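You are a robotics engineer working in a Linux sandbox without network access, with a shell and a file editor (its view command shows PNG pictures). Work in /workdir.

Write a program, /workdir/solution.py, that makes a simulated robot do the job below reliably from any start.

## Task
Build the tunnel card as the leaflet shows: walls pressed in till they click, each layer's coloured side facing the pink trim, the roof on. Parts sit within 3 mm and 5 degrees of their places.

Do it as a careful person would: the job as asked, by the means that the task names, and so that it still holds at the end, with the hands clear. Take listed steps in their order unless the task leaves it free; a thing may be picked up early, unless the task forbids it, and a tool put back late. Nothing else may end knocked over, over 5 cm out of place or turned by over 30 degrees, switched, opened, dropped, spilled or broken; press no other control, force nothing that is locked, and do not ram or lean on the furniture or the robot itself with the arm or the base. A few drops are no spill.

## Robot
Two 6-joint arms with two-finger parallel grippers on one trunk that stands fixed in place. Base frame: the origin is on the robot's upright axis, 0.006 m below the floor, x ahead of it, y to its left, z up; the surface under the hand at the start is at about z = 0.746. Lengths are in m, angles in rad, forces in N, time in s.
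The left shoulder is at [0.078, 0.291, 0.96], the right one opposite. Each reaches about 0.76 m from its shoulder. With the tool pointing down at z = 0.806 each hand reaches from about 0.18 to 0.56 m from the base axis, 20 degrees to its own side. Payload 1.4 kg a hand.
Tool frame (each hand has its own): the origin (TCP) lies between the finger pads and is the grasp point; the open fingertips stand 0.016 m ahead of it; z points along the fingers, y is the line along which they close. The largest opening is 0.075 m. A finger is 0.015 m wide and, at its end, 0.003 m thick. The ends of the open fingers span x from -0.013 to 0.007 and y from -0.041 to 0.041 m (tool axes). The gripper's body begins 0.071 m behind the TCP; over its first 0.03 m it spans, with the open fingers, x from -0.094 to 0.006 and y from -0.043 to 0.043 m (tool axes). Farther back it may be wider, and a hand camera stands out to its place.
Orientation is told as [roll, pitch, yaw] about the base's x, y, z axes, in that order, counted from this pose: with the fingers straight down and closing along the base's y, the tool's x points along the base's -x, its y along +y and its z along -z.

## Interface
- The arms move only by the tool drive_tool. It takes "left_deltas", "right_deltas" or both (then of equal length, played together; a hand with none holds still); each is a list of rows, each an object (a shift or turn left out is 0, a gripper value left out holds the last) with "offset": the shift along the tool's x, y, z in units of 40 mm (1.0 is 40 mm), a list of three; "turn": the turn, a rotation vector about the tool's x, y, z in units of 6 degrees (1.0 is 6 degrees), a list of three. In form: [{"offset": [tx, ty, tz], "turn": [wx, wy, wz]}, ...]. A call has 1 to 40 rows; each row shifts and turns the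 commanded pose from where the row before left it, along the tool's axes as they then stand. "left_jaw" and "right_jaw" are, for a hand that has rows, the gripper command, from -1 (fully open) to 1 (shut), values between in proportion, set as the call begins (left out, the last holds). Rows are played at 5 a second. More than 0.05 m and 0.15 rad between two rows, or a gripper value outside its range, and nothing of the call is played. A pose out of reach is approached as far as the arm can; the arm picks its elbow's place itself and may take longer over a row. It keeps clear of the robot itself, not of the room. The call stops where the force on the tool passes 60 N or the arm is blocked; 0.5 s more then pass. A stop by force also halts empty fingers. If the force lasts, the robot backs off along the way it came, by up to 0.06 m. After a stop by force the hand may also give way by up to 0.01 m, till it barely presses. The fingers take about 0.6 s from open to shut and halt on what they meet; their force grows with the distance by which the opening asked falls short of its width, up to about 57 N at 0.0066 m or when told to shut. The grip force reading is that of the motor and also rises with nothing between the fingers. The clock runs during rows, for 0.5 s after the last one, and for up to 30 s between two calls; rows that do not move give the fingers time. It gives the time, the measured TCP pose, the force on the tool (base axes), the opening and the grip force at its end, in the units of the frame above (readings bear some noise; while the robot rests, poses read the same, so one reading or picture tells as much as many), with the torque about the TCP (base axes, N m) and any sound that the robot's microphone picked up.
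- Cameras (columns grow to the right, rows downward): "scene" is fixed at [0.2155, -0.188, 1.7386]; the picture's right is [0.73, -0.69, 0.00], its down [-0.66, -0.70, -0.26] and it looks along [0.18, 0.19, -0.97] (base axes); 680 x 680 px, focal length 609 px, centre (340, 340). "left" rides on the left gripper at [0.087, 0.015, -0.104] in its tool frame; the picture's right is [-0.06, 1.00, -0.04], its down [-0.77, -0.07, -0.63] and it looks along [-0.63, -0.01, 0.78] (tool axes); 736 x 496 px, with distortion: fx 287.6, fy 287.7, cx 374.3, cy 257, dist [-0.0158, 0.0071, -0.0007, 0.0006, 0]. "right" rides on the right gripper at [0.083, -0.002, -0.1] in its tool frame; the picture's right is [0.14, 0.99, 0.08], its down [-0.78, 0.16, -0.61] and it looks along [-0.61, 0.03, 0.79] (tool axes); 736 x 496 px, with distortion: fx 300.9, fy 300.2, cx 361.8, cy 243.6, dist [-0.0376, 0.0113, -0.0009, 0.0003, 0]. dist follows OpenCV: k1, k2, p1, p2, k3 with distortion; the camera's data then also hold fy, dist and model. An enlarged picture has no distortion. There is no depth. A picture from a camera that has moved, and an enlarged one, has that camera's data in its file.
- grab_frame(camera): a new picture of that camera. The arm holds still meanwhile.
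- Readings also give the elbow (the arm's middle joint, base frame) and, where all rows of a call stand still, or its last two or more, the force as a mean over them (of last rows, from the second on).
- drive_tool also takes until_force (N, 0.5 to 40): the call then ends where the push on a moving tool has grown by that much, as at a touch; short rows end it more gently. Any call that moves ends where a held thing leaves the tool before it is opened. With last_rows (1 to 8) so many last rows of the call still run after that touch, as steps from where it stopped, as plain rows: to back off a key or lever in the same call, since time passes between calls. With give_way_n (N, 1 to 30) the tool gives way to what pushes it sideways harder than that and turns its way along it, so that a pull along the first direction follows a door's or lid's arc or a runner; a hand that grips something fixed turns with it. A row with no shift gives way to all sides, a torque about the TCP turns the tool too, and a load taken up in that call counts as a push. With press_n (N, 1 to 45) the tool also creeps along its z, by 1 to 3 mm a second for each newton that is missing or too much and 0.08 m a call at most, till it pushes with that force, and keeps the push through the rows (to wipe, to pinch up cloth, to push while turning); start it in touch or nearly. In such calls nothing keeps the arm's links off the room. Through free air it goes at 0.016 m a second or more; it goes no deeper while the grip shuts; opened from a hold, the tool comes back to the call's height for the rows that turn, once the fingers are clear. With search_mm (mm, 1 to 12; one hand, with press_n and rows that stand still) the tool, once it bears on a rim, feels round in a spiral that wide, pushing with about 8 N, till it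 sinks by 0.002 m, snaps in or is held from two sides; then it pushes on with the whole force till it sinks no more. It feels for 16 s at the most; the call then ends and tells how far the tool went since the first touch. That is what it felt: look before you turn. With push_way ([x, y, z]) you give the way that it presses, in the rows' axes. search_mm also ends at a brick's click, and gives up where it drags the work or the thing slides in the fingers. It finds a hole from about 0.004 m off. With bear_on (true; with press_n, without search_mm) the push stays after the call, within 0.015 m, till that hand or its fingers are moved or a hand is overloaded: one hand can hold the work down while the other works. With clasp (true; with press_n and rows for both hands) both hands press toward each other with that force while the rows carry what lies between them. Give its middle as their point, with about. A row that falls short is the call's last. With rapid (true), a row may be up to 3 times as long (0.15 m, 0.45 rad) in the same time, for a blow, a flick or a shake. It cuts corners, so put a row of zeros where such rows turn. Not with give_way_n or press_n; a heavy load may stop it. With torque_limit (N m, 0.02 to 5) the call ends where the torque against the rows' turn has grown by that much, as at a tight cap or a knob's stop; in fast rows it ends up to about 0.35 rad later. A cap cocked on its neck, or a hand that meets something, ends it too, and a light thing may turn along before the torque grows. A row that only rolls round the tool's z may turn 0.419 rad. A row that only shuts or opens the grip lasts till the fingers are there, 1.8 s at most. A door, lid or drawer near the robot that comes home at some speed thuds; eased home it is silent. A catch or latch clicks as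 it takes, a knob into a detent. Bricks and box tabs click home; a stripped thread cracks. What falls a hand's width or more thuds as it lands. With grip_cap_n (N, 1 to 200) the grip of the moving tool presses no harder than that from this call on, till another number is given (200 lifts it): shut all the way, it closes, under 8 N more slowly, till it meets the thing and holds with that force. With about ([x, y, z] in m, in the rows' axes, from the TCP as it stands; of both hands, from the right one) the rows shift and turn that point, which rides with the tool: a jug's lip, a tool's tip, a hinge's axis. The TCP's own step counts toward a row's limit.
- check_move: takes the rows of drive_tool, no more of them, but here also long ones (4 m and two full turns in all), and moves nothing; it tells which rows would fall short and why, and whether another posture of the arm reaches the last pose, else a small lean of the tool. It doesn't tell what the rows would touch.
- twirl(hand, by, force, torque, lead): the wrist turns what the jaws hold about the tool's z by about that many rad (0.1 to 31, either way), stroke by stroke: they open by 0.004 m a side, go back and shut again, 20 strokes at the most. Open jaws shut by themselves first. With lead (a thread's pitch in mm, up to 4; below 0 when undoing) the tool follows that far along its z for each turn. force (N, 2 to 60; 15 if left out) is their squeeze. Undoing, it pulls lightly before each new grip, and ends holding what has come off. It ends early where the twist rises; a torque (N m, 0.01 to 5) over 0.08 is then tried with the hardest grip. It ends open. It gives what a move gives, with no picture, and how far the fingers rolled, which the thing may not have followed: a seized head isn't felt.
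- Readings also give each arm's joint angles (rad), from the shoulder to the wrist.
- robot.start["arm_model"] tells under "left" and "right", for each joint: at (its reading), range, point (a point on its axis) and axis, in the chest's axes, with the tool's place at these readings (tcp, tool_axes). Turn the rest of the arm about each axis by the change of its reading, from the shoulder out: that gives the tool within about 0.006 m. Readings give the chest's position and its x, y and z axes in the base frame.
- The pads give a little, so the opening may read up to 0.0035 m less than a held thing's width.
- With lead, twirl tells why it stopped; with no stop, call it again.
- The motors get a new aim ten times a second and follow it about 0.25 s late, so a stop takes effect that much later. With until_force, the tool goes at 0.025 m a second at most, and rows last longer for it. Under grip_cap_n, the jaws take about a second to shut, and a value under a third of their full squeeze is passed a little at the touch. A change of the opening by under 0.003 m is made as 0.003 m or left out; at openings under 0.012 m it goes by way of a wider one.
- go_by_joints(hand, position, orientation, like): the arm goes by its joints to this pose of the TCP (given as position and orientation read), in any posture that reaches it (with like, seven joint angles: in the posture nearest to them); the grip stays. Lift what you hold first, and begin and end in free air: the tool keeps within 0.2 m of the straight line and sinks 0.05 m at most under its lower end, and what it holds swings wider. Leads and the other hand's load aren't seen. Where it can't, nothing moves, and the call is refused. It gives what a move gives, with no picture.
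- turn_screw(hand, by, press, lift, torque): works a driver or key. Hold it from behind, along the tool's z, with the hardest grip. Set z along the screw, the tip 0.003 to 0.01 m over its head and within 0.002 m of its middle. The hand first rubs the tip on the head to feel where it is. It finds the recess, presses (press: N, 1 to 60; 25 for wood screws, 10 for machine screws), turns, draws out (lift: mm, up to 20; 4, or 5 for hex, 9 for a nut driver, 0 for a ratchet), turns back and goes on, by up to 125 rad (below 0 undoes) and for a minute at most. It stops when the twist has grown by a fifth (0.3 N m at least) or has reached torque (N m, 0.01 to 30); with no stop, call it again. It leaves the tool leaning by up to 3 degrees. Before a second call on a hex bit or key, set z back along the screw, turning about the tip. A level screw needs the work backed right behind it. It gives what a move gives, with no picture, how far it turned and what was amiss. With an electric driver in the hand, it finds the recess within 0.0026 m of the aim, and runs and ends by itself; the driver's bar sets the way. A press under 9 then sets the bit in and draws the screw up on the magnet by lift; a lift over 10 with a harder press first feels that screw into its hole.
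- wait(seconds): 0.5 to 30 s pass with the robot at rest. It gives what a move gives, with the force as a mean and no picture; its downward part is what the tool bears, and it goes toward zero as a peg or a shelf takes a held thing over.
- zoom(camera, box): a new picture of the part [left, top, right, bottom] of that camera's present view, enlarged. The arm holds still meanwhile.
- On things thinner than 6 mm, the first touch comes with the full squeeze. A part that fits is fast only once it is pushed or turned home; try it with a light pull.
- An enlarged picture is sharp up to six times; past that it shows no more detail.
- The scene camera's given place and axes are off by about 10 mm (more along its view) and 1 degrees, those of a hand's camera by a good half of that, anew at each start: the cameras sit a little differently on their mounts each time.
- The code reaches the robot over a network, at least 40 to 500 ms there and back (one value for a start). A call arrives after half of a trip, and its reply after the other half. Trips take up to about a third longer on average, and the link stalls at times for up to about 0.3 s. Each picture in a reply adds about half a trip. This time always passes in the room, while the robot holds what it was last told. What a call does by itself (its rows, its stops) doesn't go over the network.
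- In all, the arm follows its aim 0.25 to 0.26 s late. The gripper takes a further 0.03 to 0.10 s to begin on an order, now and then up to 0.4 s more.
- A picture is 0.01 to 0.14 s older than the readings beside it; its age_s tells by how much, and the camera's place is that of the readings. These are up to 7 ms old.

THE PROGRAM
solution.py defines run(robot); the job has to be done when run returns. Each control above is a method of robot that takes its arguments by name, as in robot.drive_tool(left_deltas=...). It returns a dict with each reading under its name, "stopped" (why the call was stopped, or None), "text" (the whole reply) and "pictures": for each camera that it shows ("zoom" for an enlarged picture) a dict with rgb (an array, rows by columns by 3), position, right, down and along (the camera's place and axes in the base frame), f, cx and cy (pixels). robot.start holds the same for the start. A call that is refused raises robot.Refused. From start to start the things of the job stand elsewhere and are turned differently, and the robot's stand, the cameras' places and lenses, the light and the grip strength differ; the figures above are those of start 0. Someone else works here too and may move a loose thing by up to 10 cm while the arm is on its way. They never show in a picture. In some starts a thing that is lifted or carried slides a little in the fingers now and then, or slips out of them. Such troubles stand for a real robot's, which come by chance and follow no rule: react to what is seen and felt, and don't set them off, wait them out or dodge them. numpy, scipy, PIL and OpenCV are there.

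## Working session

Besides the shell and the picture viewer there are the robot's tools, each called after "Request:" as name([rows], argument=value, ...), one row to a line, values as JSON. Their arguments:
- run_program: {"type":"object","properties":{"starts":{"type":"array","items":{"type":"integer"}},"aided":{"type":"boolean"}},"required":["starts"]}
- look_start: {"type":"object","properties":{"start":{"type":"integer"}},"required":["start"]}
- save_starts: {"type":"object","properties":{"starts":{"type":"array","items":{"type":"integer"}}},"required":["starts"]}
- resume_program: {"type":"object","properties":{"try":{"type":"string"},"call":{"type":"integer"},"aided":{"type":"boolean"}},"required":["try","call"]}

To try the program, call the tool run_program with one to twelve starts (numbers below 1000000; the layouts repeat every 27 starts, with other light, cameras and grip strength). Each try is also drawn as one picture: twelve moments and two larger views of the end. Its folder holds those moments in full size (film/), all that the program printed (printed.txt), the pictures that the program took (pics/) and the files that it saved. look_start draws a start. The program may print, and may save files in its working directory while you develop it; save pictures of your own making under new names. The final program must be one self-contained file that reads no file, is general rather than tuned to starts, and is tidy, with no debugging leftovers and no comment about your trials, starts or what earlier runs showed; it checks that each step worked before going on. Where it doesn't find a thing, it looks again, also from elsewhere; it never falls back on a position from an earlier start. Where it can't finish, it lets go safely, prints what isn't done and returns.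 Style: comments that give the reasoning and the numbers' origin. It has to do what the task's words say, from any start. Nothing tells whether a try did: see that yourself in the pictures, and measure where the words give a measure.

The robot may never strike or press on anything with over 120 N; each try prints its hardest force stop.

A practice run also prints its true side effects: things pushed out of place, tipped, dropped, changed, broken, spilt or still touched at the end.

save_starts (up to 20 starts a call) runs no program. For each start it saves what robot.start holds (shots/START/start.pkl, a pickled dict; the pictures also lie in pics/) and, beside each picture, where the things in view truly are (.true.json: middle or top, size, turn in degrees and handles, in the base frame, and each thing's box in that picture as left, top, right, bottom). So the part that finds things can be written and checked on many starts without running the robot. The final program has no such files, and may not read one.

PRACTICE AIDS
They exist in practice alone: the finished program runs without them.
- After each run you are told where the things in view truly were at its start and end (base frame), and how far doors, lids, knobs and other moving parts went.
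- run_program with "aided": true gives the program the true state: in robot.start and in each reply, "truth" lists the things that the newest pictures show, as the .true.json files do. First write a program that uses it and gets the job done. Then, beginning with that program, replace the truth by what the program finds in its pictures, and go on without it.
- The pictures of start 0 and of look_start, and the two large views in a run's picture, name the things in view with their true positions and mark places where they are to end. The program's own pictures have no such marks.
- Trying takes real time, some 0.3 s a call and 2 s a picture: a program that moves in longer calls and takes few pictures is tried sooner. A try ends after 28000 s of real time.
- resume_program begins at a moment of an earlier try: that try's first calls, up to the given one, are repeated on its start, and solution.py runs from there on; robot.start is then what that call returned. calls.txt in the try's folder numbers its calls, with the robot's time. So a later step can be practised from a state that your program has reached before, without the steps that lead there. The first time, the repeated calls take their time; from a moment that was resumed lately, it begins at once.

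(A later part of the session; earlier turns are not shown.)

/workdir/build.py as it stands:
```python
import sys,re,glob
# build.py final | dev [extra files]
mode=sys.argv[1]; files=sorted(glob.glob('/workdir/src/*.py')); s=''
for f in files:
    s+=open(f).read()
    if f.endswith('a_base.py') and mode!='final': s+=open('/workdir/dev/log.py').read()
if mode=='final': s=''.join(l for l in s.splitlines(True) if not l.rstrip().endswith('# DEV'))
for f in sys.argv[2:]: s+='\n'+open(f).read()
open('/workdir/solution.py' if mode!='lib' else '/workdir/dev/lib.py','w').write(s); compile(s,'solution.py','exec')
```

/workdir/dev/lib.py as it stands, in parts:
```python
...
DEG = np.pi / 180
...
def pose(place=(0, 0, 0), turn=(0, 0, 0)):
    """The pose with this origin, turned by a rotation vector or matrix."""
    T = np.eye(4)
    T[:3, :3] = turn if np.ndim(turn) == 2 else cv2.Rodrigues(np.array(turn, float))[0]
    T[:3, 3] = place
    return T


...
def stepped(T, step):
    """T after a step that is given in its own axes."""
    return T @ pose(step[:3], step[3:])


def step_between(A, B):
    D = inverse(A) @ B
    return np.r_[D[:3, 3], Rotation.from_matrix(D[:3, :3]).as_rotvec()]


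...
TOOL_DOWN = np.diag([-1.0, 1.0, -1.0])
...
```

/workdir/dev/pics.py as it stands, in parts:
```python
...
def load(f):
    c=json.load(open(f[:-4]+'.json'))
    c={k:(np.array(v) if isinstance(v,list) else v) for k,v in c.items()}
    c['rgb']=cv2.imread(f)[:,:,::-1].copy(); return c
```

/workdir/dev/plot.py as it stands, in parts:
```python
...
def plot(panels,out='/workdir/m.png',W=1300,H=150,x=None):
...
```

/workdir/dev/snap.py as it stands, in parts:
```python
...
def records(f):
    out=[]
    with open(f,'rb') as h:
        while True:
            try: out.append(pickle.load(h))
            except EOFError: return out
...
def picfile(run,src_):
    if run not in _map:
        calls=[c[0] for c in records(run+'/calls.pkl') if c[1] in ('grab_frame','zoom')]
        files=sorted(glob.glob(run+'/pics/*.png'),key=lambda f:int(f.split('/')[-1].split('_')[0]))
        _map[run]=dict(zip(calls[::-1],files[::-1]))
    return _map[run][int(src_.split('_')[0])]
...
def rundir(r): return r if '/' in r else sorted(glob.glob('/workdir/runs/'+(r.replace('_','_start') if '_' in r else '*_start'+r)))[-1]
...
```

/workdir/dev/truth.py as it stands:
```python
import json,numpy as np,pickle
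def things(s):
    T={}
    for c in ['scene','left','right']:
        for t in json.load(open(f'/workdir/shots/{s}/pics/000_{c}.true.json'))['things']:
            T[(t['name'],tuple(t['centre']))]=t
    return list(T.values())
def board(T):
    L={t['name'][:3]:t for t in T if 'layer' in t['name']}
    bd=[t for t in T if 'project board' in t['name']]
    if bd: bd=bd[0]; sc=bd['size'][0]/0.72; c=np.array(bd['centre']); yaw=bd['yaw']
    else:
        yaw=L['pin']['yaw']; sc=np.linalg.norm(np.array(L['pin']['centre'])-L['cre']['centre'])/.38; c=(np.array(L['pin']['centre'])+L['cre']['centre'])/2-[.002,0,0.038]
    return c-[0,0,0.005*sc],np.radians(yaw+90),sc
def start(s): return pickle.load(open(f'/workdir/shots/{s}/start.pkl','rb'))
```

```bash
cd /workdir; grep -v -e travel -e '  hunt' -e glance -e locate runs/013_start1/log.txt | cut -c1-200 | head -120
```

```text
1 0s mount left 0.92 [-2.51  5.18  7.1  -0.35  0.06  0.07]
3 2s mount right 0.953 [ 8.29  0.01 -8.01  0.08  0.36  0.18]
26 41s colour teal [32.38 94.3  99.42] [nan nan nan]
26 41s colour cream [152.44 147.48 143.39] [nan nan nan]
26 41s colour purple [ 89.98  65.51 136.  ] [nan nan nan]
26 41s colour orange [183.12 115.42  92.53] [nan nan nan]
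26 41s colour pink [154.44  62.12 101.34] [nan nan nan]
26 41s plan left wall 2.812 left (-2 0 86|t0 to-0) skew [0. 0. 0.]
32 55s closed 10.8 [ 0.46 -0.97  0.57 -0.07  0.38 -0.09]
40 66s watch left wall 0.906 [-0.75  1.08 28.28  0.53 -0.45 -0.09] slid [ 1.04  0.12  0.85  0.09 -0.21  0.01] base [-0.25 -0.13 -0.04 -0.01 -0.04  0.  ]
45 69s watch left wall 0.856 [ 1.11  0.16 14.65  0.25 -0.29  0.02] slid [-0.03 -0.13  0.02 -0.04  0.01  0.01] base [-0.22 -0.09 -0.08 -0.   -0.06  0.01]
45 69s   peck 6.6 [ 1.15  0.18  6.64  0.25 -0.29  0.02] [-0.2, -0.7, 1.6]
46 71s   peck 4.0 [ 0.92  0.72  3.64  0.13 -0.1  -0.26] [-0.1, 0.1, 1.3]
47 72s   peck 2.4 [ 0.25  0.24  2.04 -0.05  0.07 -0.25] [0.4, -0.8, 1.2]
48 73s   peck 0.8 [-1.28  0.44 -2.33  0.    0.21  0.15] [-4.2, 2.7, -1.5]
49 74s   peck -0.8 [-1.75 -0.5  -2.55  0.    0.21  0.04] [-0.9, 0.3, -0.1]
50 75s   peck -2.4 [-1.31 -0.38 -2.75  0.01  0.04  0.03] [-1.5, 0.9, -0.1]
51 76s   peck -4.0 [-0.45 -0.98 -3.79  0.01  0.04  0.03] [-5.4, 2.8, 0.5]
51 76s IN left wall 0
52 77s   press 4 [ 0.45 -1.12  1.18 -0.1  -0.02  0.15] [-7.1, 3.5, 2.4]
53 79s   press 8 [-0.15 -1.1   0.02 -0.16  0.03  0.15] [5.3, -3.5, 10.0]
54 80s   press 12 [-1.21 -1.46 -0.76 -0.4   0.26  0.17] [-2.1, 1.2, 12.8]
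55 81s   TEXT ['heard: snap'] None
55 81s   press 16 [-1.25 -1.28 -1.97 -0.28  0.15  0.05] [4.9, -1.4, 17.2]
60 87s PLACED left wall 0.807 [ 0.01 -0.17  0.04  0.01  0.02  0.46] base [ 0.69 -0.16 -0.07 -0.   -0.08 -0.32]
60 87s plan right wall 3.007 right (-2 0 86|t5 to-0) skew [0. 0. 0.]
68 101s closed 10.8 [-1.62  0.38 -0.97  0.26 -0.06 -0.39]
76 112s watch right wall 0.839 [ 1.94  4.52 31.51  0.5  -0.09 -0.14] slid [-0.    0.45  0.25  0.31  0.01 -0.05] base [ 0.55 -0.15 -0.16  0.03 -0.17 -0.29]
81 116s watch right wall 0.839 [-3.18 -0.16  8.76  0.09  0.15 -0.01] slid [-0.08  0.1   0.02  0.01  0.02  0.09] base [ 0.67 -0.14 -0.26  0.   -0.17 -0.35]
81 116s   peck 0.7 [-3.18 -0.16  0.75  0.09  0.15 -0.01] [6.6, 4.9, 0.6]
82 119s   peck -0.9 [ 0.05  1.08  1.79  0.08 -0.29  0.1 ] [-6.1, -3.8, -0.2]
83 120s   peck -0.9 [ 0.42  0.63  0.63 -0.03 -0.12 -0.02] [-6.6, -3.5, -0.1]
84 121s   peck -2.5 [-0.3  -0.8  -0.6  -0.14  0.05 -0.15] [1.9, 1.1, 1.4]
85 122s   peck -4.1 [-0.71 -0.99 -1.64 -0.25  0.05 -0.15] [-5.8, -3.6, -0.4]
86 123s   peck -5.7 [ 0.15 -0.21 -2.78 -0.08 -0.07 -0.14] [-1.1, -0.4, 1.4]
87 124s   peck -7.3 [-0.2  -0.82 -3.92 -0.14  0.05 -0.09] [0.0, 0.4, 1.8]
87 124s IN right wall 0
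88 125s   press 4 [-0.33 -0.76  0.14 -0.14  0.05 -0.09] [5.7, 3.9, 6.1]
89 126s   press 8 [-0.34 -0.67 -0.8  -0.14  0.05 -0.09] [1.2, 0.7, 8.8]
90 127s   TEXT ['heard: snap'] None
90 127s   press 12 [-0.77 -0.39 -2.14 -0.14  0.05 -0.09] [5.2, 3.5, 13.3]
95 133s PLACED right wall 0.865 [ 0.01  0.18  0.03  0.07  0.07 -0.12] base [ 0.57 -0.18 -0.25 -0.02 -0.19 -0.37]
95 133s plan orange layer 4.255 right (0 0 81|t38 to90) skew [0. 0. 0.]
102 148s closed 2.3 [-0.05 -1.23  0.76 -0.   -0.11  0.  ]
110 157s watch orange layer 0.933 [  2.86   2.48 117.67   0.39  -0.55   0.26] slid [-0.33  2.12  1.04  0.15 -0.2   0.39] base [ 0.34 -0.3  -0.25 -0.02 -0.19 -0.17]
115 160s watch orange layer 0.928 [  0.63  -1.23 102.73  -0.27   0.03  -0.38] slid [ 0.39 -1.37 -0.88 -0.22 -0.1  -0.25] base [ 0.41 -0.26 -0.25 -0.02 -0.19 -0.18]
115 160s   peck 5.7 [ 0.63 -1.26  5.73 -0.27  0.03 -0.38] [-5.7, -3.4, -1.8]
116 162s   peck 4.0 [-1.16 -2.71  1.26 -0.43  0.3  -0.4 ] [3.5, 0.7, 0.5]
117 163s   peck 4.0 [ 0.71 -1.74  2.82 -0.16 -0.01 -0.13] [-5.2, -2.8, -1.0]
118 164s   peck 4.0 [-0.25 -0.84  2.92 -0.16 -0.02 -0.07] [-5.6, -3.9, -0.4]
119 165s   peck 2.4 [ 0.05  1.08 -0.22 -0.05 -0.06  0.12] [4.7, 1.7, 1.1]
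120 166s   peck 0.8 [-0.26 -0.14 -2.28 -0.16  0.03  0.02] [6.7, 3.2, 0.8]
121 167s   peck -0.8 [-0.48  0.09 -4.47 -0.05  0.03  0.08] [2.1, 0.8, -0.7]
121 167s IN orange layer 0
122 172s   down 0 [ 1.12  1.19  3.48 -0.   -0.24 -0.02] [1.1, -0.1, 2.0]
126 176s PLACED orange layer 0.561 [ 0.36  0.1   0.17 -0.01  0.51 -0.21] base [ 0.59  0.24 -0.24 -0.   -0.19 -0.25]
126 176s plan purple layer 7.418 left (0 0 81|t38 to-90) skew [0. 0. 0.]
133 189s closed 2.3 [ 0.16  0.27  0.55 -0.09 -0.07 -0.14]
141 199s watch purple layer 0.897 [ -0.4    1.77 115.62   0.13  -0.02  -0.51] slid [ 0.14  1.    1.06 -0.09 -0.12 -0.01] base [ 0.78  0.53 -0.21 -0.02 -0.15 -0.2 ]
146 201s watch purple layer 0.914 [  1.34   2.   102.62   0.39  -0.3    0.17] slid [-0.07 -0.32  0.14  0.06 -0.03 -0.09] base [ 0.67  0.46 -0.18 -0.03 -0.12 -0.23]
146 201s   peck 5.6 [ 1.38  2.03  5.6   0.39 -0.3   0.17] [1.8, -0.7, 1.3]
147 204s   peck 4.0 [-0.06  1.92  3.9   0.2   0.04  0.11] [-2.6, 1.3, 0.7]
148 204s   peck 2.4 [ 0.47  0.11  3.02  0.09 -0.05  0.01] [-5.8, 2.8, -1.5]
149 206s   peck 0.8 [ 1.03  0.03  2.61  0.1  -0.22  0.11] [1.1, -0.7, 1.5]
150 207s   peck 0.8 [-0.51  0.38  0.87  0.21 -0.01  0.09] [3.9, -0.5, 1.6]
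151 208s   peck 0.8 [-0.51  0.38  0.87  0.21 -0.01  0.09] [3.1, -1.0, -0.1]
152 209s   peck 0.8 [-0.34  0.39 -0.25 -0.14  0.06  0.14] [4.5, -1.9, 1.1]
153 210s   peck -0.8 [-0.09 -0.1  -1.1  -0.2  -0.02  0.16] [4.4, -1.5, 1.2]
154 211s   peck -2.4 [ 0.11 -0.99 -1.95 -0.25 -0.06 -0.03] [3.6, -1.9, 0.9]
155 212s   peck -4.0 [ 0.68 -1.62 -3.25 -0.42 -0.23  0.01] [2.3, -0.7, 2.5]
156 213s   peck -5.6 [ 0.99 -1.55 -3.33 -0.3  -0.23  0.01] [3.7, -0.4, 4.1]
157 214s   peck -7.2 [ 3.04 -2.03 -3.73 -0.53 -0.61  0.07] [5.1, -0.9, 4.8]
157 214s IN purple layer 0
158 217s   down 32 [-3.97 -1.67 32.63 -0.16  0.83 -0.37] [0.2, 0.7, 3.1]
162 221s PLACED purple layer 0.84 [ 0.31  0.02  0.02 -0.07  0.34 -0.  ] base [ 2.06  0.89 -0.16 -0.02 -0.11 -1.56]
162 221s plan teal layer 6.949 left (0 0 81|t30 to-90) skew [0. 0. 0.]
168 234s closed 2.3 [-0.19  0.46  0.39 -0.22 -0.04 -0.11]
176 243s watch teal layer 0.915 [  0.53  -3.13 116.23  -0.15  -0.57  -0.95] slid [ 0.11  0.38 -0.45 -0.05 -0.16 -0.06] base [ 2.17  0.93 -0.12 -0.04 -0.1  -1.57]
181 246s watch teal layer 0.834 [ -2.16   0.9  100.66   0.46   0.52  -0.03] slid [ 0.13  0.08 -0.11  0.07 -0.01  0.06] base [ 2.19  0.85 -0.11 -0.03 -0.1  -1.66]
181 246s   peck 3.6 [-2.19  0.93  3.63  0.46  0.52 -0.03] [5.2, -2.3, 2.1]
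182 249s   peck 3.6 [-1.24  0.91  2.57  0.34  0.36  0.3 ] [4.8, -2.6, 0.6]
183 250s   peck 3.6 [-0.88  1.65  1.75  0.34  0.37  0.3 ] [5.9, -3.3, 0.2]
184 251s   peck 3.6 [ 0.22  0.35  1.07  0.07  0.01 -0.08] [7.8, -3.6, 0.9]
185 252s   peck 2.0 [ 0.47 -0.15  0.23  0.08 -0.13 -0.1 ] [5.7, -3.8, 0.6]
186 253s   peck 0.4 [ 0.79 -0.33 -0.71  0.08 -0.13 -0.1 ] [4.5, -2.8, 1.2]
187 254s   peck -1.2 [ 0.14  0.28 -2.67  0.08 -0.14  0.01] [7.2, -3.5, 0.8]
188 255s   peck -2.8 [-0.05 -0.03 -4.34  0.08 -0.14 -0.1 ] [5.9, -2.9, 0.9]
188 255s IN teal layer 0
189 258s   down 32 [ 1.08 -0.43 35.07 -0.21 -0.19 -0.  ] [-1.7, 0.7, 2.5]
193 262s PLACED teal layer 0.936 [0.51 0.07 0.01 0.01 0.29 0.19] base [ 2.07  0.79 -0.1  -0.03 -0.09 -1.74]
193 262s plan pink layer 6.94 right (0 0 81|t30 to90) skew [0. 0. 0.]
199 274s closed 2.3 [ 1.48  0.15  1.22  0.13  0.3  -0.08]
207 283s watch pink layer 0.949 [  1.92  -0.31 117.77   0.33  -0.25  -0.23] slid [-0.07  0.96  0.45  0.14 -0.03  0.13] base [ 2.21  0.82 -0.15 -0.03 -0.11 -1.51]
212 286s watch pink layer 0.954 [ -0.86  -0.95 102.22  -0.28   0.45  -0.21] slid [-0.    0.16 -0.12 -0.   -0.02 -0.01] base [ 2.22  0.81 -0.17 -0.02 -0.11 -1.48]
212 286s   peck 5.2 [-0.9  -0.98  5.21 -0.28  0.45 -0.21] [-5.5, -3.6, -0.5]
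213 288s   peck 3.6 [-0.11 -0.2   0.54 -0.17  0.3  -0.24] [3.5, 1.5, 1.4]
214 289s   peck 2.0 [-0.54  0.23  0.02 -0.06  0.3  -0.06] [4.2, 2.3, 1.5]
215 290s   peck 0.4 [-0.33  0.03 -2.65 -0.18  0.05 -0.04] [7.8, 3.8, 1.1]
216 291s   peck -1.2 [-0.2  -0.8  -4.74 -0.18  0.15 -0.09] [5.9, 3.3, 0.3]
216 291s IN pink layer 0
217 295s   down 32 [ 1.68  0.7  36.65  0.21 -0.2  -0.18] [0.7, 0.0, 2.0]
221 299s PLACED pink layer 0.88 [ 0.34  0.02  0.03 -0.02 -0.15 -0.11] base [ 1.78  2.21 -0.18 -0.03 -0.1  -1.63]
221 299s plan cream layer 6.784 left (0 0 81|t22 to-90) skew [0. 0. 0.]
227 312s closed 2.3 [ 0.95 -0.26  1.    0.04  0.21 -0.13]
235 321s watch cream layer 0.907 [  2.3   -2.86 116.8   -0.25  -0.65  -0.17] slid [-0.15 -0.54  0.06 -0.07  0.25  0.01] base [ 1.7   2.27 -0.16 -0.02 -0.09 -1.85]
240 324s watch cream layer 0.922 [ -3.16   2.72 100.57   0.62   0.65   0.11] slid [ 0.09 -0.01 -0.1   0.03 -0.1   0.05] base [ 1.72  2.27 -0.15 -0.   -0.09 -1.85]
240 324s   peck 3.5 [-3.19  2.76  3.51  0.62  0.65  0.11] [4.1, -1.8, 2.3]
241 326s   peck 3.5 [-1.23  0.67  2.65  0.36  0.3  -0.07] [4.0, -1.9, 1.4]
242 327s   peck 3.5 [-0.93  1.11  1.3   0.35  0.29  0.05] [5.4, -4.7, 1.1]
243 328s   peck 3.5 [ 0.84 -0.95  2.82 -0.32 -0.13  0.02] [3.0, -0.9, 1.2]
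244 329s   peck 3.5 [-0.75  0.7   1.52 -0.16  0.12  0.13] [5.8, -4.5, 1.3]
245 330s   peck 3.5 [ 0.35 -0.39  2.43 -0.21 -0.02  0.03] [-3.6, 1.0, -1.8]
246 331s   peck 1.9 [-0.28 -0.3   1.46  0.08 -0.13 -0.04] [3.7, -2.2, 0.8]
247 332s   peck 0.3 [ 1.35  0.13  1.44 -0.03 -0.23  0.12] [-1.3, 0.4, -0.4]
248 333s   peck -1.3 [ 0.14 -0.3  -1.79 -0.03 -0.07 -0.12] [5.4, -2.8, 2.7]
249 334s   peck -2.9 [ 0.48 -0.48 -2.73 -0.03 -0.23  0.01] [4.2, -3.4, 1.4]
250 335s   peck -4.5 [ 0.4   0.47 -4.9  -0.04 -0.07 -0.01] [4.8, -2.8, 1.1]
250 335s IN cream layer 0
251 338s   down 32 [-0.94 -0.19 33.54  0.18  0.49 -0.04] [-3.4, 3.2, 0.5]
255 343s PLACED cream layer 0.908 [ 0.16  0.02  0.   -0.04  0.16  0.08] base [ 1.57  3.03 -0.15  0.   -0.09 -1.99]
```

```bash
cd /workdir && grep -v -e travel -e '  hunt' -e glance -e locate runs/013_start1/log.txt | cut -c1-200 | tail -n +121 | grep -v peck; echo; grep -v -e travel -e '  hunt' -e glance -e locate runs/013_start0/log.txt | cut -c1-200 | tail -n +8; OMP_NUM_THREADS=1 python3 dev/snap.py 013_0; ls runs/013_start1/film
```

```text
255 343s plan roof 6.498 right (0 0 13|t32 to90) skew [0. 0. 0.]
262 359s closed 55.9 [-0.52 -0.36  1.66  0.24 -0.27  0.07]
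271 375s watch roof 0.77 [ 0.92 -2.91 21.54  2.28 -0.32 -0.65] slid [ 0.02 -0.74 -3.93  2.45 -0.18  0.16] base [ 1.59  3.18 -0.15 -0.01 -0.09 -1.75]
276 378s watch roof 0.744 [ 0.73  1.36 11.15  0.67 -0.07 -0.01] slid [ 0.03  0.01 -0.01 -0.01 -0.06 -0.04] base [ 1.64  3.13 -0.15 -0.02 -0.09 -1.74]
282 386s IN roof 0
283 387s   down 0 [ 0.4  -0.15  0.78  0.16 -0.31 -0.22] [6.2, 3.7, 4.5]
287 392s PLACED roof 0.923 [-0.35  0.25  0.13  0.04 -0.04 -0.03] base [ 1.69  3.28 -0.15 -0.02 -0.09 -1.87]

26 44s plan left wall 4.18 left (-2 0 86|t15 to-0) skew [0. 0. 0.]
35 63s closed 10.9 [-0.97 -0.27 -0.34 -0.14 -0.24 -0.11]
43 74s watch left wall 0.857 [-6.57 -0.51 24.81  0.95  0.95 -0.67] slid [ 0.37  0.5   0.17  0.34  0.07 -0.  ] base [-0.17 -0.05 -0.08 -0.01 -0.05 -0.04]
48 77s watch left wall 0.826 [ 2.71  1.48 14.86  0.22 -0.29  0.14] slid [-0.04 -0.12  0.03 -0.08 -0.    0.1 ] base [-0.12  0.02 -0.15 -0.02 -0.07 -0.04]
48 77s   peck 6.8 [ 2.75  1.49  6.84  0.22 -0.29  0.14] [-3.3, 2.1, -2.2]
49 81s   peck 4.0 [ 1.85  0.8   3.36  0.22 -0.3   0.08] [5.5, -3.0, 0.4]
50 82s   peck 4.0 [ 0.09  1.01  1.87 -0.12 -0.01  0.06] [6.8, -4.8, -0.1]
51 83s   peck 4.0 [ 0.01  0.81  1.66 -0.12 -0.01  0.06] [2.1, -1.2, 0.2]
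52 84s   peck 4.0 [ 0.01  0.81  1.66 -0.12 -0.01  0.06] [3.0, -1.9, -0.6]
53 85s   peck 4.0 [-0.85 -0.85  1.85 -0.06 -0.01 -0.09] [3.4, -2.0, -0.8]
54 86s   peck 4.0 [ 0.09 -0.49  2.43 -0.17 -0.13 -0.07] [-1.3, 1.6, -2.1]
55 88s   peck 2.4 [ 0.84 -1.15  2.69 -0.16 -0.24 -0.02] [-6.4, 5.0, -0.9]
56 89s   peck 0.8 [ 1.02 -0.82  1.68 -0.23 -0.12 -0.09] [0.5, -0.4, 1.3]
57 90s   peck -0.8 [0.47 0.21 0.07 0.11 0.15 0.25] [-8.4, 5.7, -1.4]
58 91s   peck -2.4 [-1.28 -0.18 -3.48  0.27  0.27  0.12] [6.1, -3.7, 0.1]
59 92s   peck -4.0 [-0.98 -0.16 -3.99  0.27  0.27  0.12] [-0.6, 0.4, 0.4]
59 92s IN left wall 0
60 93s   press 4 [-1.03 -0.48  1.1   0.22  0.15  0.1 ] [8.0, -5.4, 4.0]
61 94s   TEXT ['heard: snap'] None
61 94s   press 8 [-1.28 -0.46 -0.76  0.23  0.04  0.1 ] [3.3, -2.2, 4.9]
66 100s PLACED left wall 0.834 [-0.03  0.15  0.15  0.16 -0.01  0.06] base [ 0.5   1.   -0.14 -0.   -0.09  0.01]
66 100s plan right wall 3.085 right (-2 0 86|t5 to-0) skew [0. 0. 0.]
72 113s closed 10.9 [-0.09 -0.74  1.59 -0.03  0.15  0.1 ]
80 125s watch right wall 0.873 [-2.71 -0.43 25.27 -0.21  0.04  0.05] slid [ 0.11  0.34  0.5   0.14 -0.02 -0.26] base [ 0.31  1.01 -0.19 -0.02 -0.08  0.03]
85 129s watch right wall 0.871 [-0.01  1.   15.56 -0.05 -0.32  0.06] slid [-0.02 -0.09 -0.   -0.05  0.01  0.  ] base [ 0.32  1.01 -0.23 -0.03 -0.09  0.02]
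85 129s   peck 7.6 [ 0.03  0.99  7.56 -0.05 -0.32  0.06] [0.2, 0.0, 2.1]
86 132s   peck 4.0 [ 0.55 -0.64  4.3  -0.04 -0.2  -0.17] [-0.6, -0.3, 1.8]
87 133s   peck 2.4 [ 0.54 -0.8   2.49  0.03  0.02 -0.23] [-2.3, -1.0, 1.1]
88 134s   peck 2.4 [-0.26  0.05  1.78 -0.09 -0.03 -0.07] [2.7, 1.6, 0.0]
89 135s   peck 0.8 [-0.05 -0.03  0.13 -0.09 -0.03 -0.07] [-6.9, -2.3, -0.7]
90 136s   peck -0.8 [-0.32  0.07 -1.08 -0.08  0.09 -0.07] [-6.0, -3.2, -0.6]
91 137s   peck -2.4 [-0.2  -0.12 -2.82 -0.08  0.09 -0.07] [2.2, 1.6, 1.0]
92 138s   peck -4.0 [-0.   -0.15 -4.28  0.03  0.02 -0.06] [2.8, 1.0, 1.5]
92 138s IN right wall 0
93 140s   press 4 [ 0.1  -0.15  1.06  0.03  0.02 -0.06] [4.6, 1.5, 5.3]
94 141s   press 8 [-0.73  0.09  0.24  0.04  0.02  0.05] [-5.7, -1.9, 5.1]
95 142s   TEXT ['heard: snap'] None
95 142s   press 12 [-0.84 -0.08 -1.32  0.14 -0.09  0.07] [6.1, 3.0, 12.4]
100 148s PLACED right wall 0.872 [-0.09 -0.02  0.12  0.01  0.01 -0.02] base [ 0.35  0.48 -0.21 -0.04 -0.09  0.02]
100 148s plan orange layer 4.459 right (0 0 81|t38 to90) skew [0. 0. 0.]
105 161s closed 2.4 [ 0.58  0.44  1.39 -0.33 -0.14 -0.23]
113 171s watch orange layer 0.952 [  1.8    2.05 117.47   0.52  -0.55   0.13] slid [ 0.17  1.17  0.12  0.14 -0.28 -0.3 ] base [ 0.23  0.44 -0.22 -0.04 -0.06  0.07]
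118 175s watch orange layer 0.85 [-1.37 -0.61 97.24 -0.18 -0.21 -0.01] slid [ 0.51 -0.25 -0.13 -0.13 -0.65  0.18] base [ 0.22  0.59 -0.19 -0.03 -0.03  0.07]
118 175s   peck 0.2 [-1.37 -0.61  0.24 -0.18 -0.21 -0.01] [6.2, 2.4, 1.0]
119 178s   peck -1.4 [-0.36 -0.4  -0.41 -0.01 -0.35 -0.01] [8.3, 2.3, 2.3]
120 179s   peck -3.0 [ 0.02 -0.87 -0.73 -0.13 -0.39 -0.15] [0.7, -0.3, 1.6]
121 180s   peck -4.6 [ 0.11 -0.35 -1.4  -0.23 -0.12  0.01] [-10.3, -4.9, -1.2]
122 181s   peck 6.4 [ 0.53 -0.63  6.39 -0.22 -0.12  0.  ] [-6.9, -3.1, -1.7]
123 182s   peck 4.0 [ 0.25 -0.44  5.47 -0.22 -0.07  0.04] [-0.7, -0.6, 1.4]
124 184s   peck 2.4 [-0.88 -2.11  0.32 -0.38  0.29 -0.13] [8.1, 2.0, 0.7]
125 185s   peck 0.8 [-0.29 -0.73 -0.13 -0.27  0.1  -0.05] [3.2, 0.9, 0.1]
126 186s   peck -0.8 [ 0.81 -0.83 -0.81 -0.24 -0.17 -0.2 ] [6.0, 1.0, 3.2]
127 187s   peck -2.4 [ 2.3   0.41 -2.14  0.15 -0.53 -0.1 ] [6.9, 1.8, 4.0]
128 188s   peck -4.0 [ 4.22  0.96 -3.17  0.26 -0.84 -0.12] [8.8, 2.5, 4.3]
129 189s   peck -5.6 [ 4.53  1.11 -4.75  0.36 -0.93 -0.2 ] [6.4, 0.6, 5.1]
129 189s IN orange layer 1
130 193s   TEXT ['stops so far: 1, the hardest at 66 N', 'stopped in row 16 (right hand): the force on the tool passed its limit at 66 N (the readings are from after the stop); the commanded pose is n
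130 193s Traceback (most recent call last):
  File "solution.py", line 1396, in run
    build(cell)
    ~~~~~^^^^^^
  File "solution.py", line 1387, in build
    put_in(cell, arm)
    ~~~~~~^^^^^^^^^^^
  File "solution.py", line 1368, in put_in
    arm.move(shifted(cell.seat(part), height * UP) @ inverse(arm.grip), pace=5)
    ~~~~~~~~^^^^^^^^^^^^^^^^^^^^^^^^^^^^^^^^^^^^^^^^^^^^^^^^^^^^^^^^^^^^^^^^^^^
  File "solution.py", line 692, in move
    raise Trouble(f"the {self.name} arm was stopped: {stopped}")
<run_path>.Trouble: the right arm was stopped: stopped in row 16 (right hand): the force on the tool passed its limit at 66 N (the readings are from after the stop); the commanded pose is now the meas

[(0, 'there layer', 26), (1, 'there layer', 26), (2, 'there layer', 26), (3, 'there layer', 26), (4, 'there layer', 26), (5, 'survey', 26), (6, 'there left wall', 29), (7, 'watch left wall', 43), (8, 'watch left wall', 48), (9, 'placed left wall', 66), (10, 'there right wall', 69), (11, 'watch right wall', 80), (12, 'watch right wall', 85), (13, 'placed right wall', 100), (14, 'there orange layer', 103), (15, 'watch orange layer', 113), (16, 'watch orange layer', 118)]
00_0s.png
01_28s.png
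02_48s.png
03_74s.png
04_100s.png
05_123s.png
06_157s.png
07_186s.png
08_232s.png
09_288s.png
10_339s.png
11_399s.png
```

View /workdir/runs/013_start1/film.png

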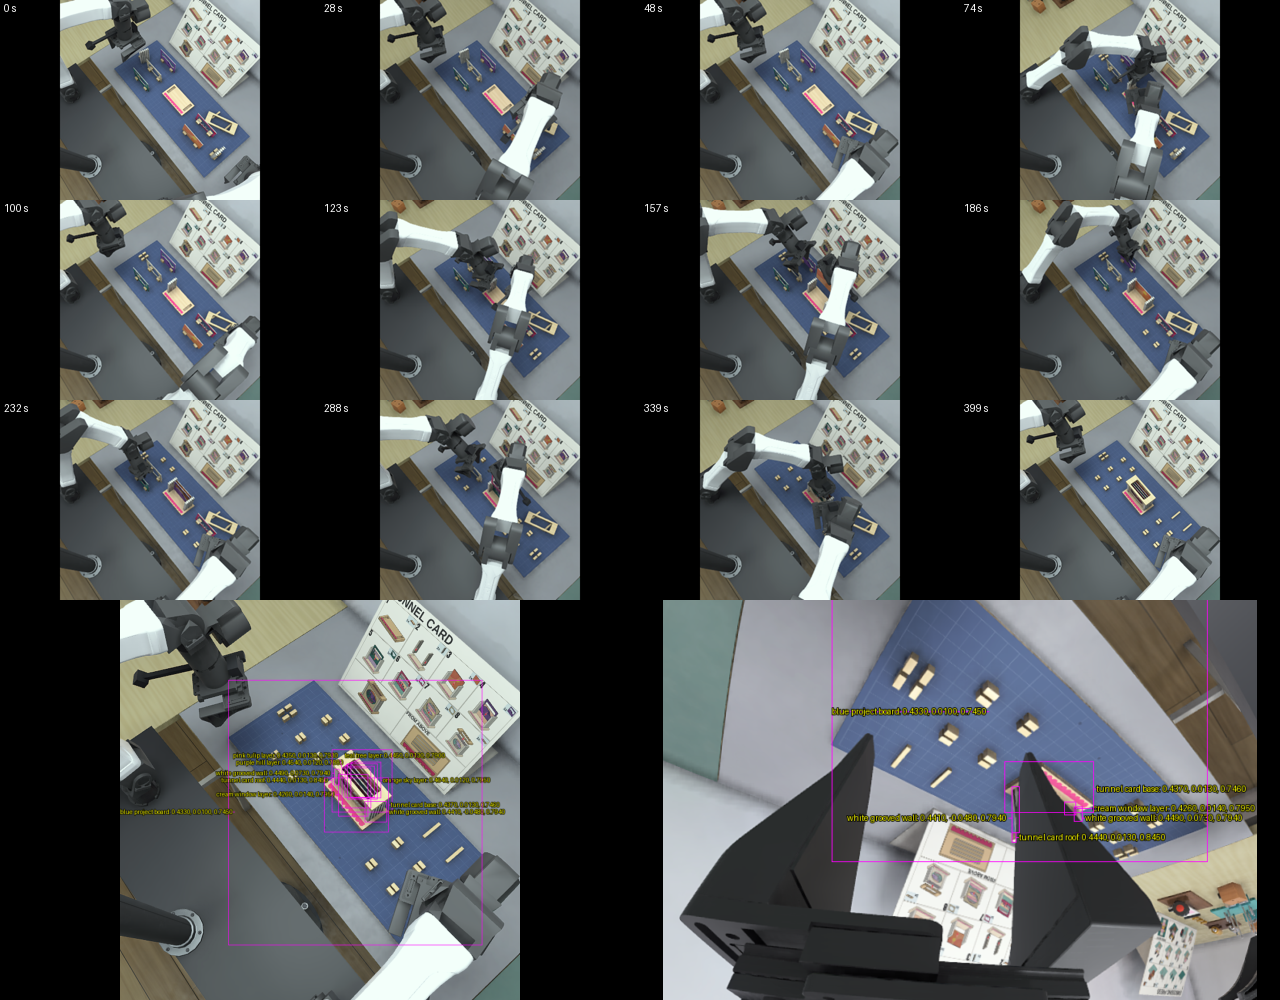

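```bash
cd /workdir && cat > dev/tr.py <<'EOF'
# tr.py RUN first last names... : truth along the calls
import sys,pickle,glob
r=sys.argv[1]; run=sorted(glob.glob('/workdir/runs/'+(r.replace('_','_start') if '_' in r else '*_start'+r)))[-1]; f=open(run+'/calls.pkl','rb'); last=None
while True:
    try: c=pickle.load(f)
    except EOFError: break
    if int(sys.argv[2])<=c[0]<=int(sys.argv[3]) and 'truth' in c[3]:
        t=c[3]['truth']; t=t['things'] if isinstance(t,dict) else t
        s=' | '.join('%s %s y%d t%d z%s'%(n,[round(v*1000) for v in x['centre']],x['yaw'],x['tilt'],[round(v*1000) for v in x['foot_top_z']]) for n in sys.argv[4:] for x in t if n in x['name'])
        if s!=last: print(c[0],c[1][:5],s)
        last=s
EOF
python3 dev/tr.py 013_0 103 130 orange base; python3 dev/tr.py 013_1 146 160 purple base; OMP_NUM_THREADS=1 python3 dev/snap.py 013_0 15 16
```

```text
103 grab_ orange [380, -215, 797] y-94 t2 z[753, 841] | base [472, -35, 760] y-94 t0 z[754, 765]
106 drive orange [379, -214, 821] y-94 t2 z[777, 865] | base [472, -35, 760] y-94 t0 z[754, 765]
107 drive orange [500, -35, 923] y-94 t1 z[879, 968] | base [472, -35, 760] y-94 t0 z[754, 765]
114 drive orange [497, -38, 904] y-94 t0 z[860, 948] | base [472, -35, 760] y-94 t0 z[754, 765]
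116 grab_ orange [497, -37, 904] y-94 t0 z[860, 948] | base [472, -35, 760] y-94 t0 z[754, 765]
119 drive orange [498, -38, 903] y-94 t0 z[859, 947] | base [472, -35, 760] y-94 t0 z[754, 765]
120 drive orange [498, -38, 903] y-94 t1 z[859, 948] | base [472, -35, 760] y-94 t0 z[754, 765]
122 drive orange [499, -38, 911] y-94 t1 z[867, 955] | base [472, -35, 760] y-94 t0 z[754, 765]
123 drive orange [499, -38, 910] y-94 t1 z[866, 954] | base [472, -35, 760] y-94 t0 z[754, 765]
124 drive orange [497, -38, 904] y-94 t2 z[859, 948] | base [472, -35, 760] y-94 t0 z[754, 765]
125 drive orange [498, -38, 904] y-94 t1 z[860, 948] | base [472, -35, 760] y-94 t0 z[754, 765]
126 drive orange [498, -38, 903] y-94 t1 z[859, 947] | base [472, -35, 760] y-94 t0 z[754, 765]
127 drive orange [499, -38, 902] y-94 t1 z[858, 946] | base [472, -35, 760] y-94 t0 z[754, 765]
128 drive orange [502, -38, 901] y-95 t4 z[857, 945] | base [472, -35, 760] y-94 t0 z[754, 765]
129 drive orange [502, -37, 900] y-95 t6 z[856, 944] | base [473, -34, 760] y-93 t0 z[754, 765]
130 drive orange [477, -40, 860] y-102 t84 z[820, 900] | base [474, -65, 760] y-68 t0 z[754, 766]
146 zoom purple [454, 12, 886] y-92 t1 z[832, 940] | base [436, 10, 746] y-92 t0 z[740, 752]
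147 drive purple [453, 11, 884] y-92 t0 z[830, 938] | base [436, 10, 746] y-92 t0 z[740, 752]
148 drive purple [454, 10, 884] y-92 t0 z[829, 938] | base [436, 10, 746] y-92 t0 z[740, 752]
149 drive purple [454, 10, 883] y-92 t0 z[829, 937] | base [436, 10, 746] y-92 t0 z[740, 752]
150 drive purple [453, 10, 881] y-92 t0 z[827, 935] | base [436, 10, 746] y-92 t0 z[740, 752]
152 drive purple [452, 9, 880] y-92 t1 z[826, 934] | base [436, 10, 746] y-92 t0 z[740, 752]
153 drive purple [453, 9, 879] y-92 t1 z[825, 933] | base [436, 10, 746] y-92 t0 z[740, 752]
154 drive purple [453, 9, 878] y-92 t1 z[824, 932] | base [436, 10, 746] y-92 t0 z[740, 752]
155 drive purple [453, 9, 878] y-92 t0 z[824, 931] | base [436, 10, 746] y-92 t0 z[740, 752]
156 drive purple [454, 9, 878] y-92 t0 z[824, 931] | base [436, 10, 746] y-92 t0 z[740, 752]
157 drive purple [455, 9, 878] y-92 t4 z[824, 931] | base [436, 10, 746] y-92 t0 z[740, 752]
158 drive purple [453, 9, 823] y-92 t2 z[767, 878] | base [437, 10, 746] y-94 t0 z[740, 752]
159 drive purple [455, 10, 788] y-93 t0 z[734, 842] | base [437, 10, 746] y-94 t0 z[740, 752]
```

View /workdir/m.png

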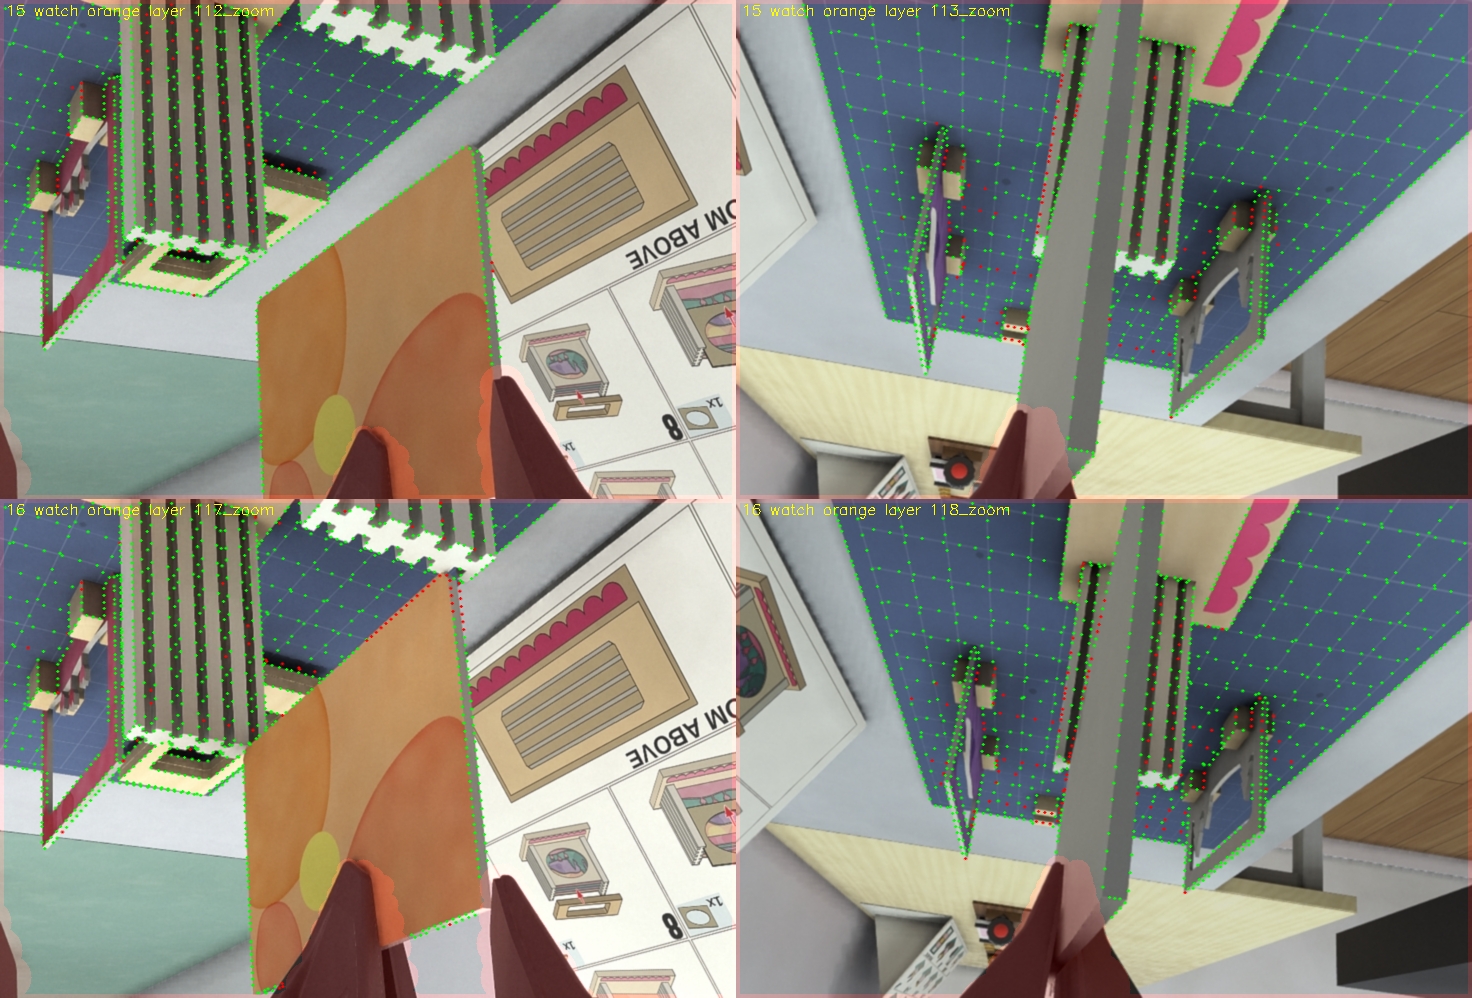

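```bash
cd /workdir && cat > /tmp/a.py <<'EOF'
import sys; sys.path.insert(0,'/workdir/dev')
from snap import *
from lib import *
import truth
from plot import plot
def rd(st,h): return pose(np.array(st[h+'_position'])*1000,Rotation.from_euler('xyz',st[h+'_orientation']).as_matrix()@TOOL_DOWN)
P=[]
for r,n in (('013_1',1),):
  for h in ('left','right'):
    T=rd(truth.start(n),h); D=[];S=[];F=[]
    for c in records(rundir(r)+'/calls.pkl'):
        if h+'_deltas' in c[2]:
            T0=T
            for row in c[2][h+'_deltas']: T=stepped(T,np.r_[np.array(row.get('offset',(0,0,0)))*40,np.array(row.get('turn',(0,0,0)))*6*DEG])
            R=rd(c[3],h); D.append(np.r_[R[:3,3]-T[:3,3],1000*T[:3,:3]@step_between(T,R)[3:]]); S.append(np.clip(T[:3,3]-T0[:3,3],-20,20)); F.append(c[3][h+'_force'])
    D=np.array(D); P+=[(h+' reading-cmd',D.T[:3]),('rot mrad',D.T[3:]),('step',np.array(S).T)]
plot(P,H=160,W=1300)
EOF
OMP_NUM_THREADS=1 python3 /tmp/a.py
```

```text
(no output)
```

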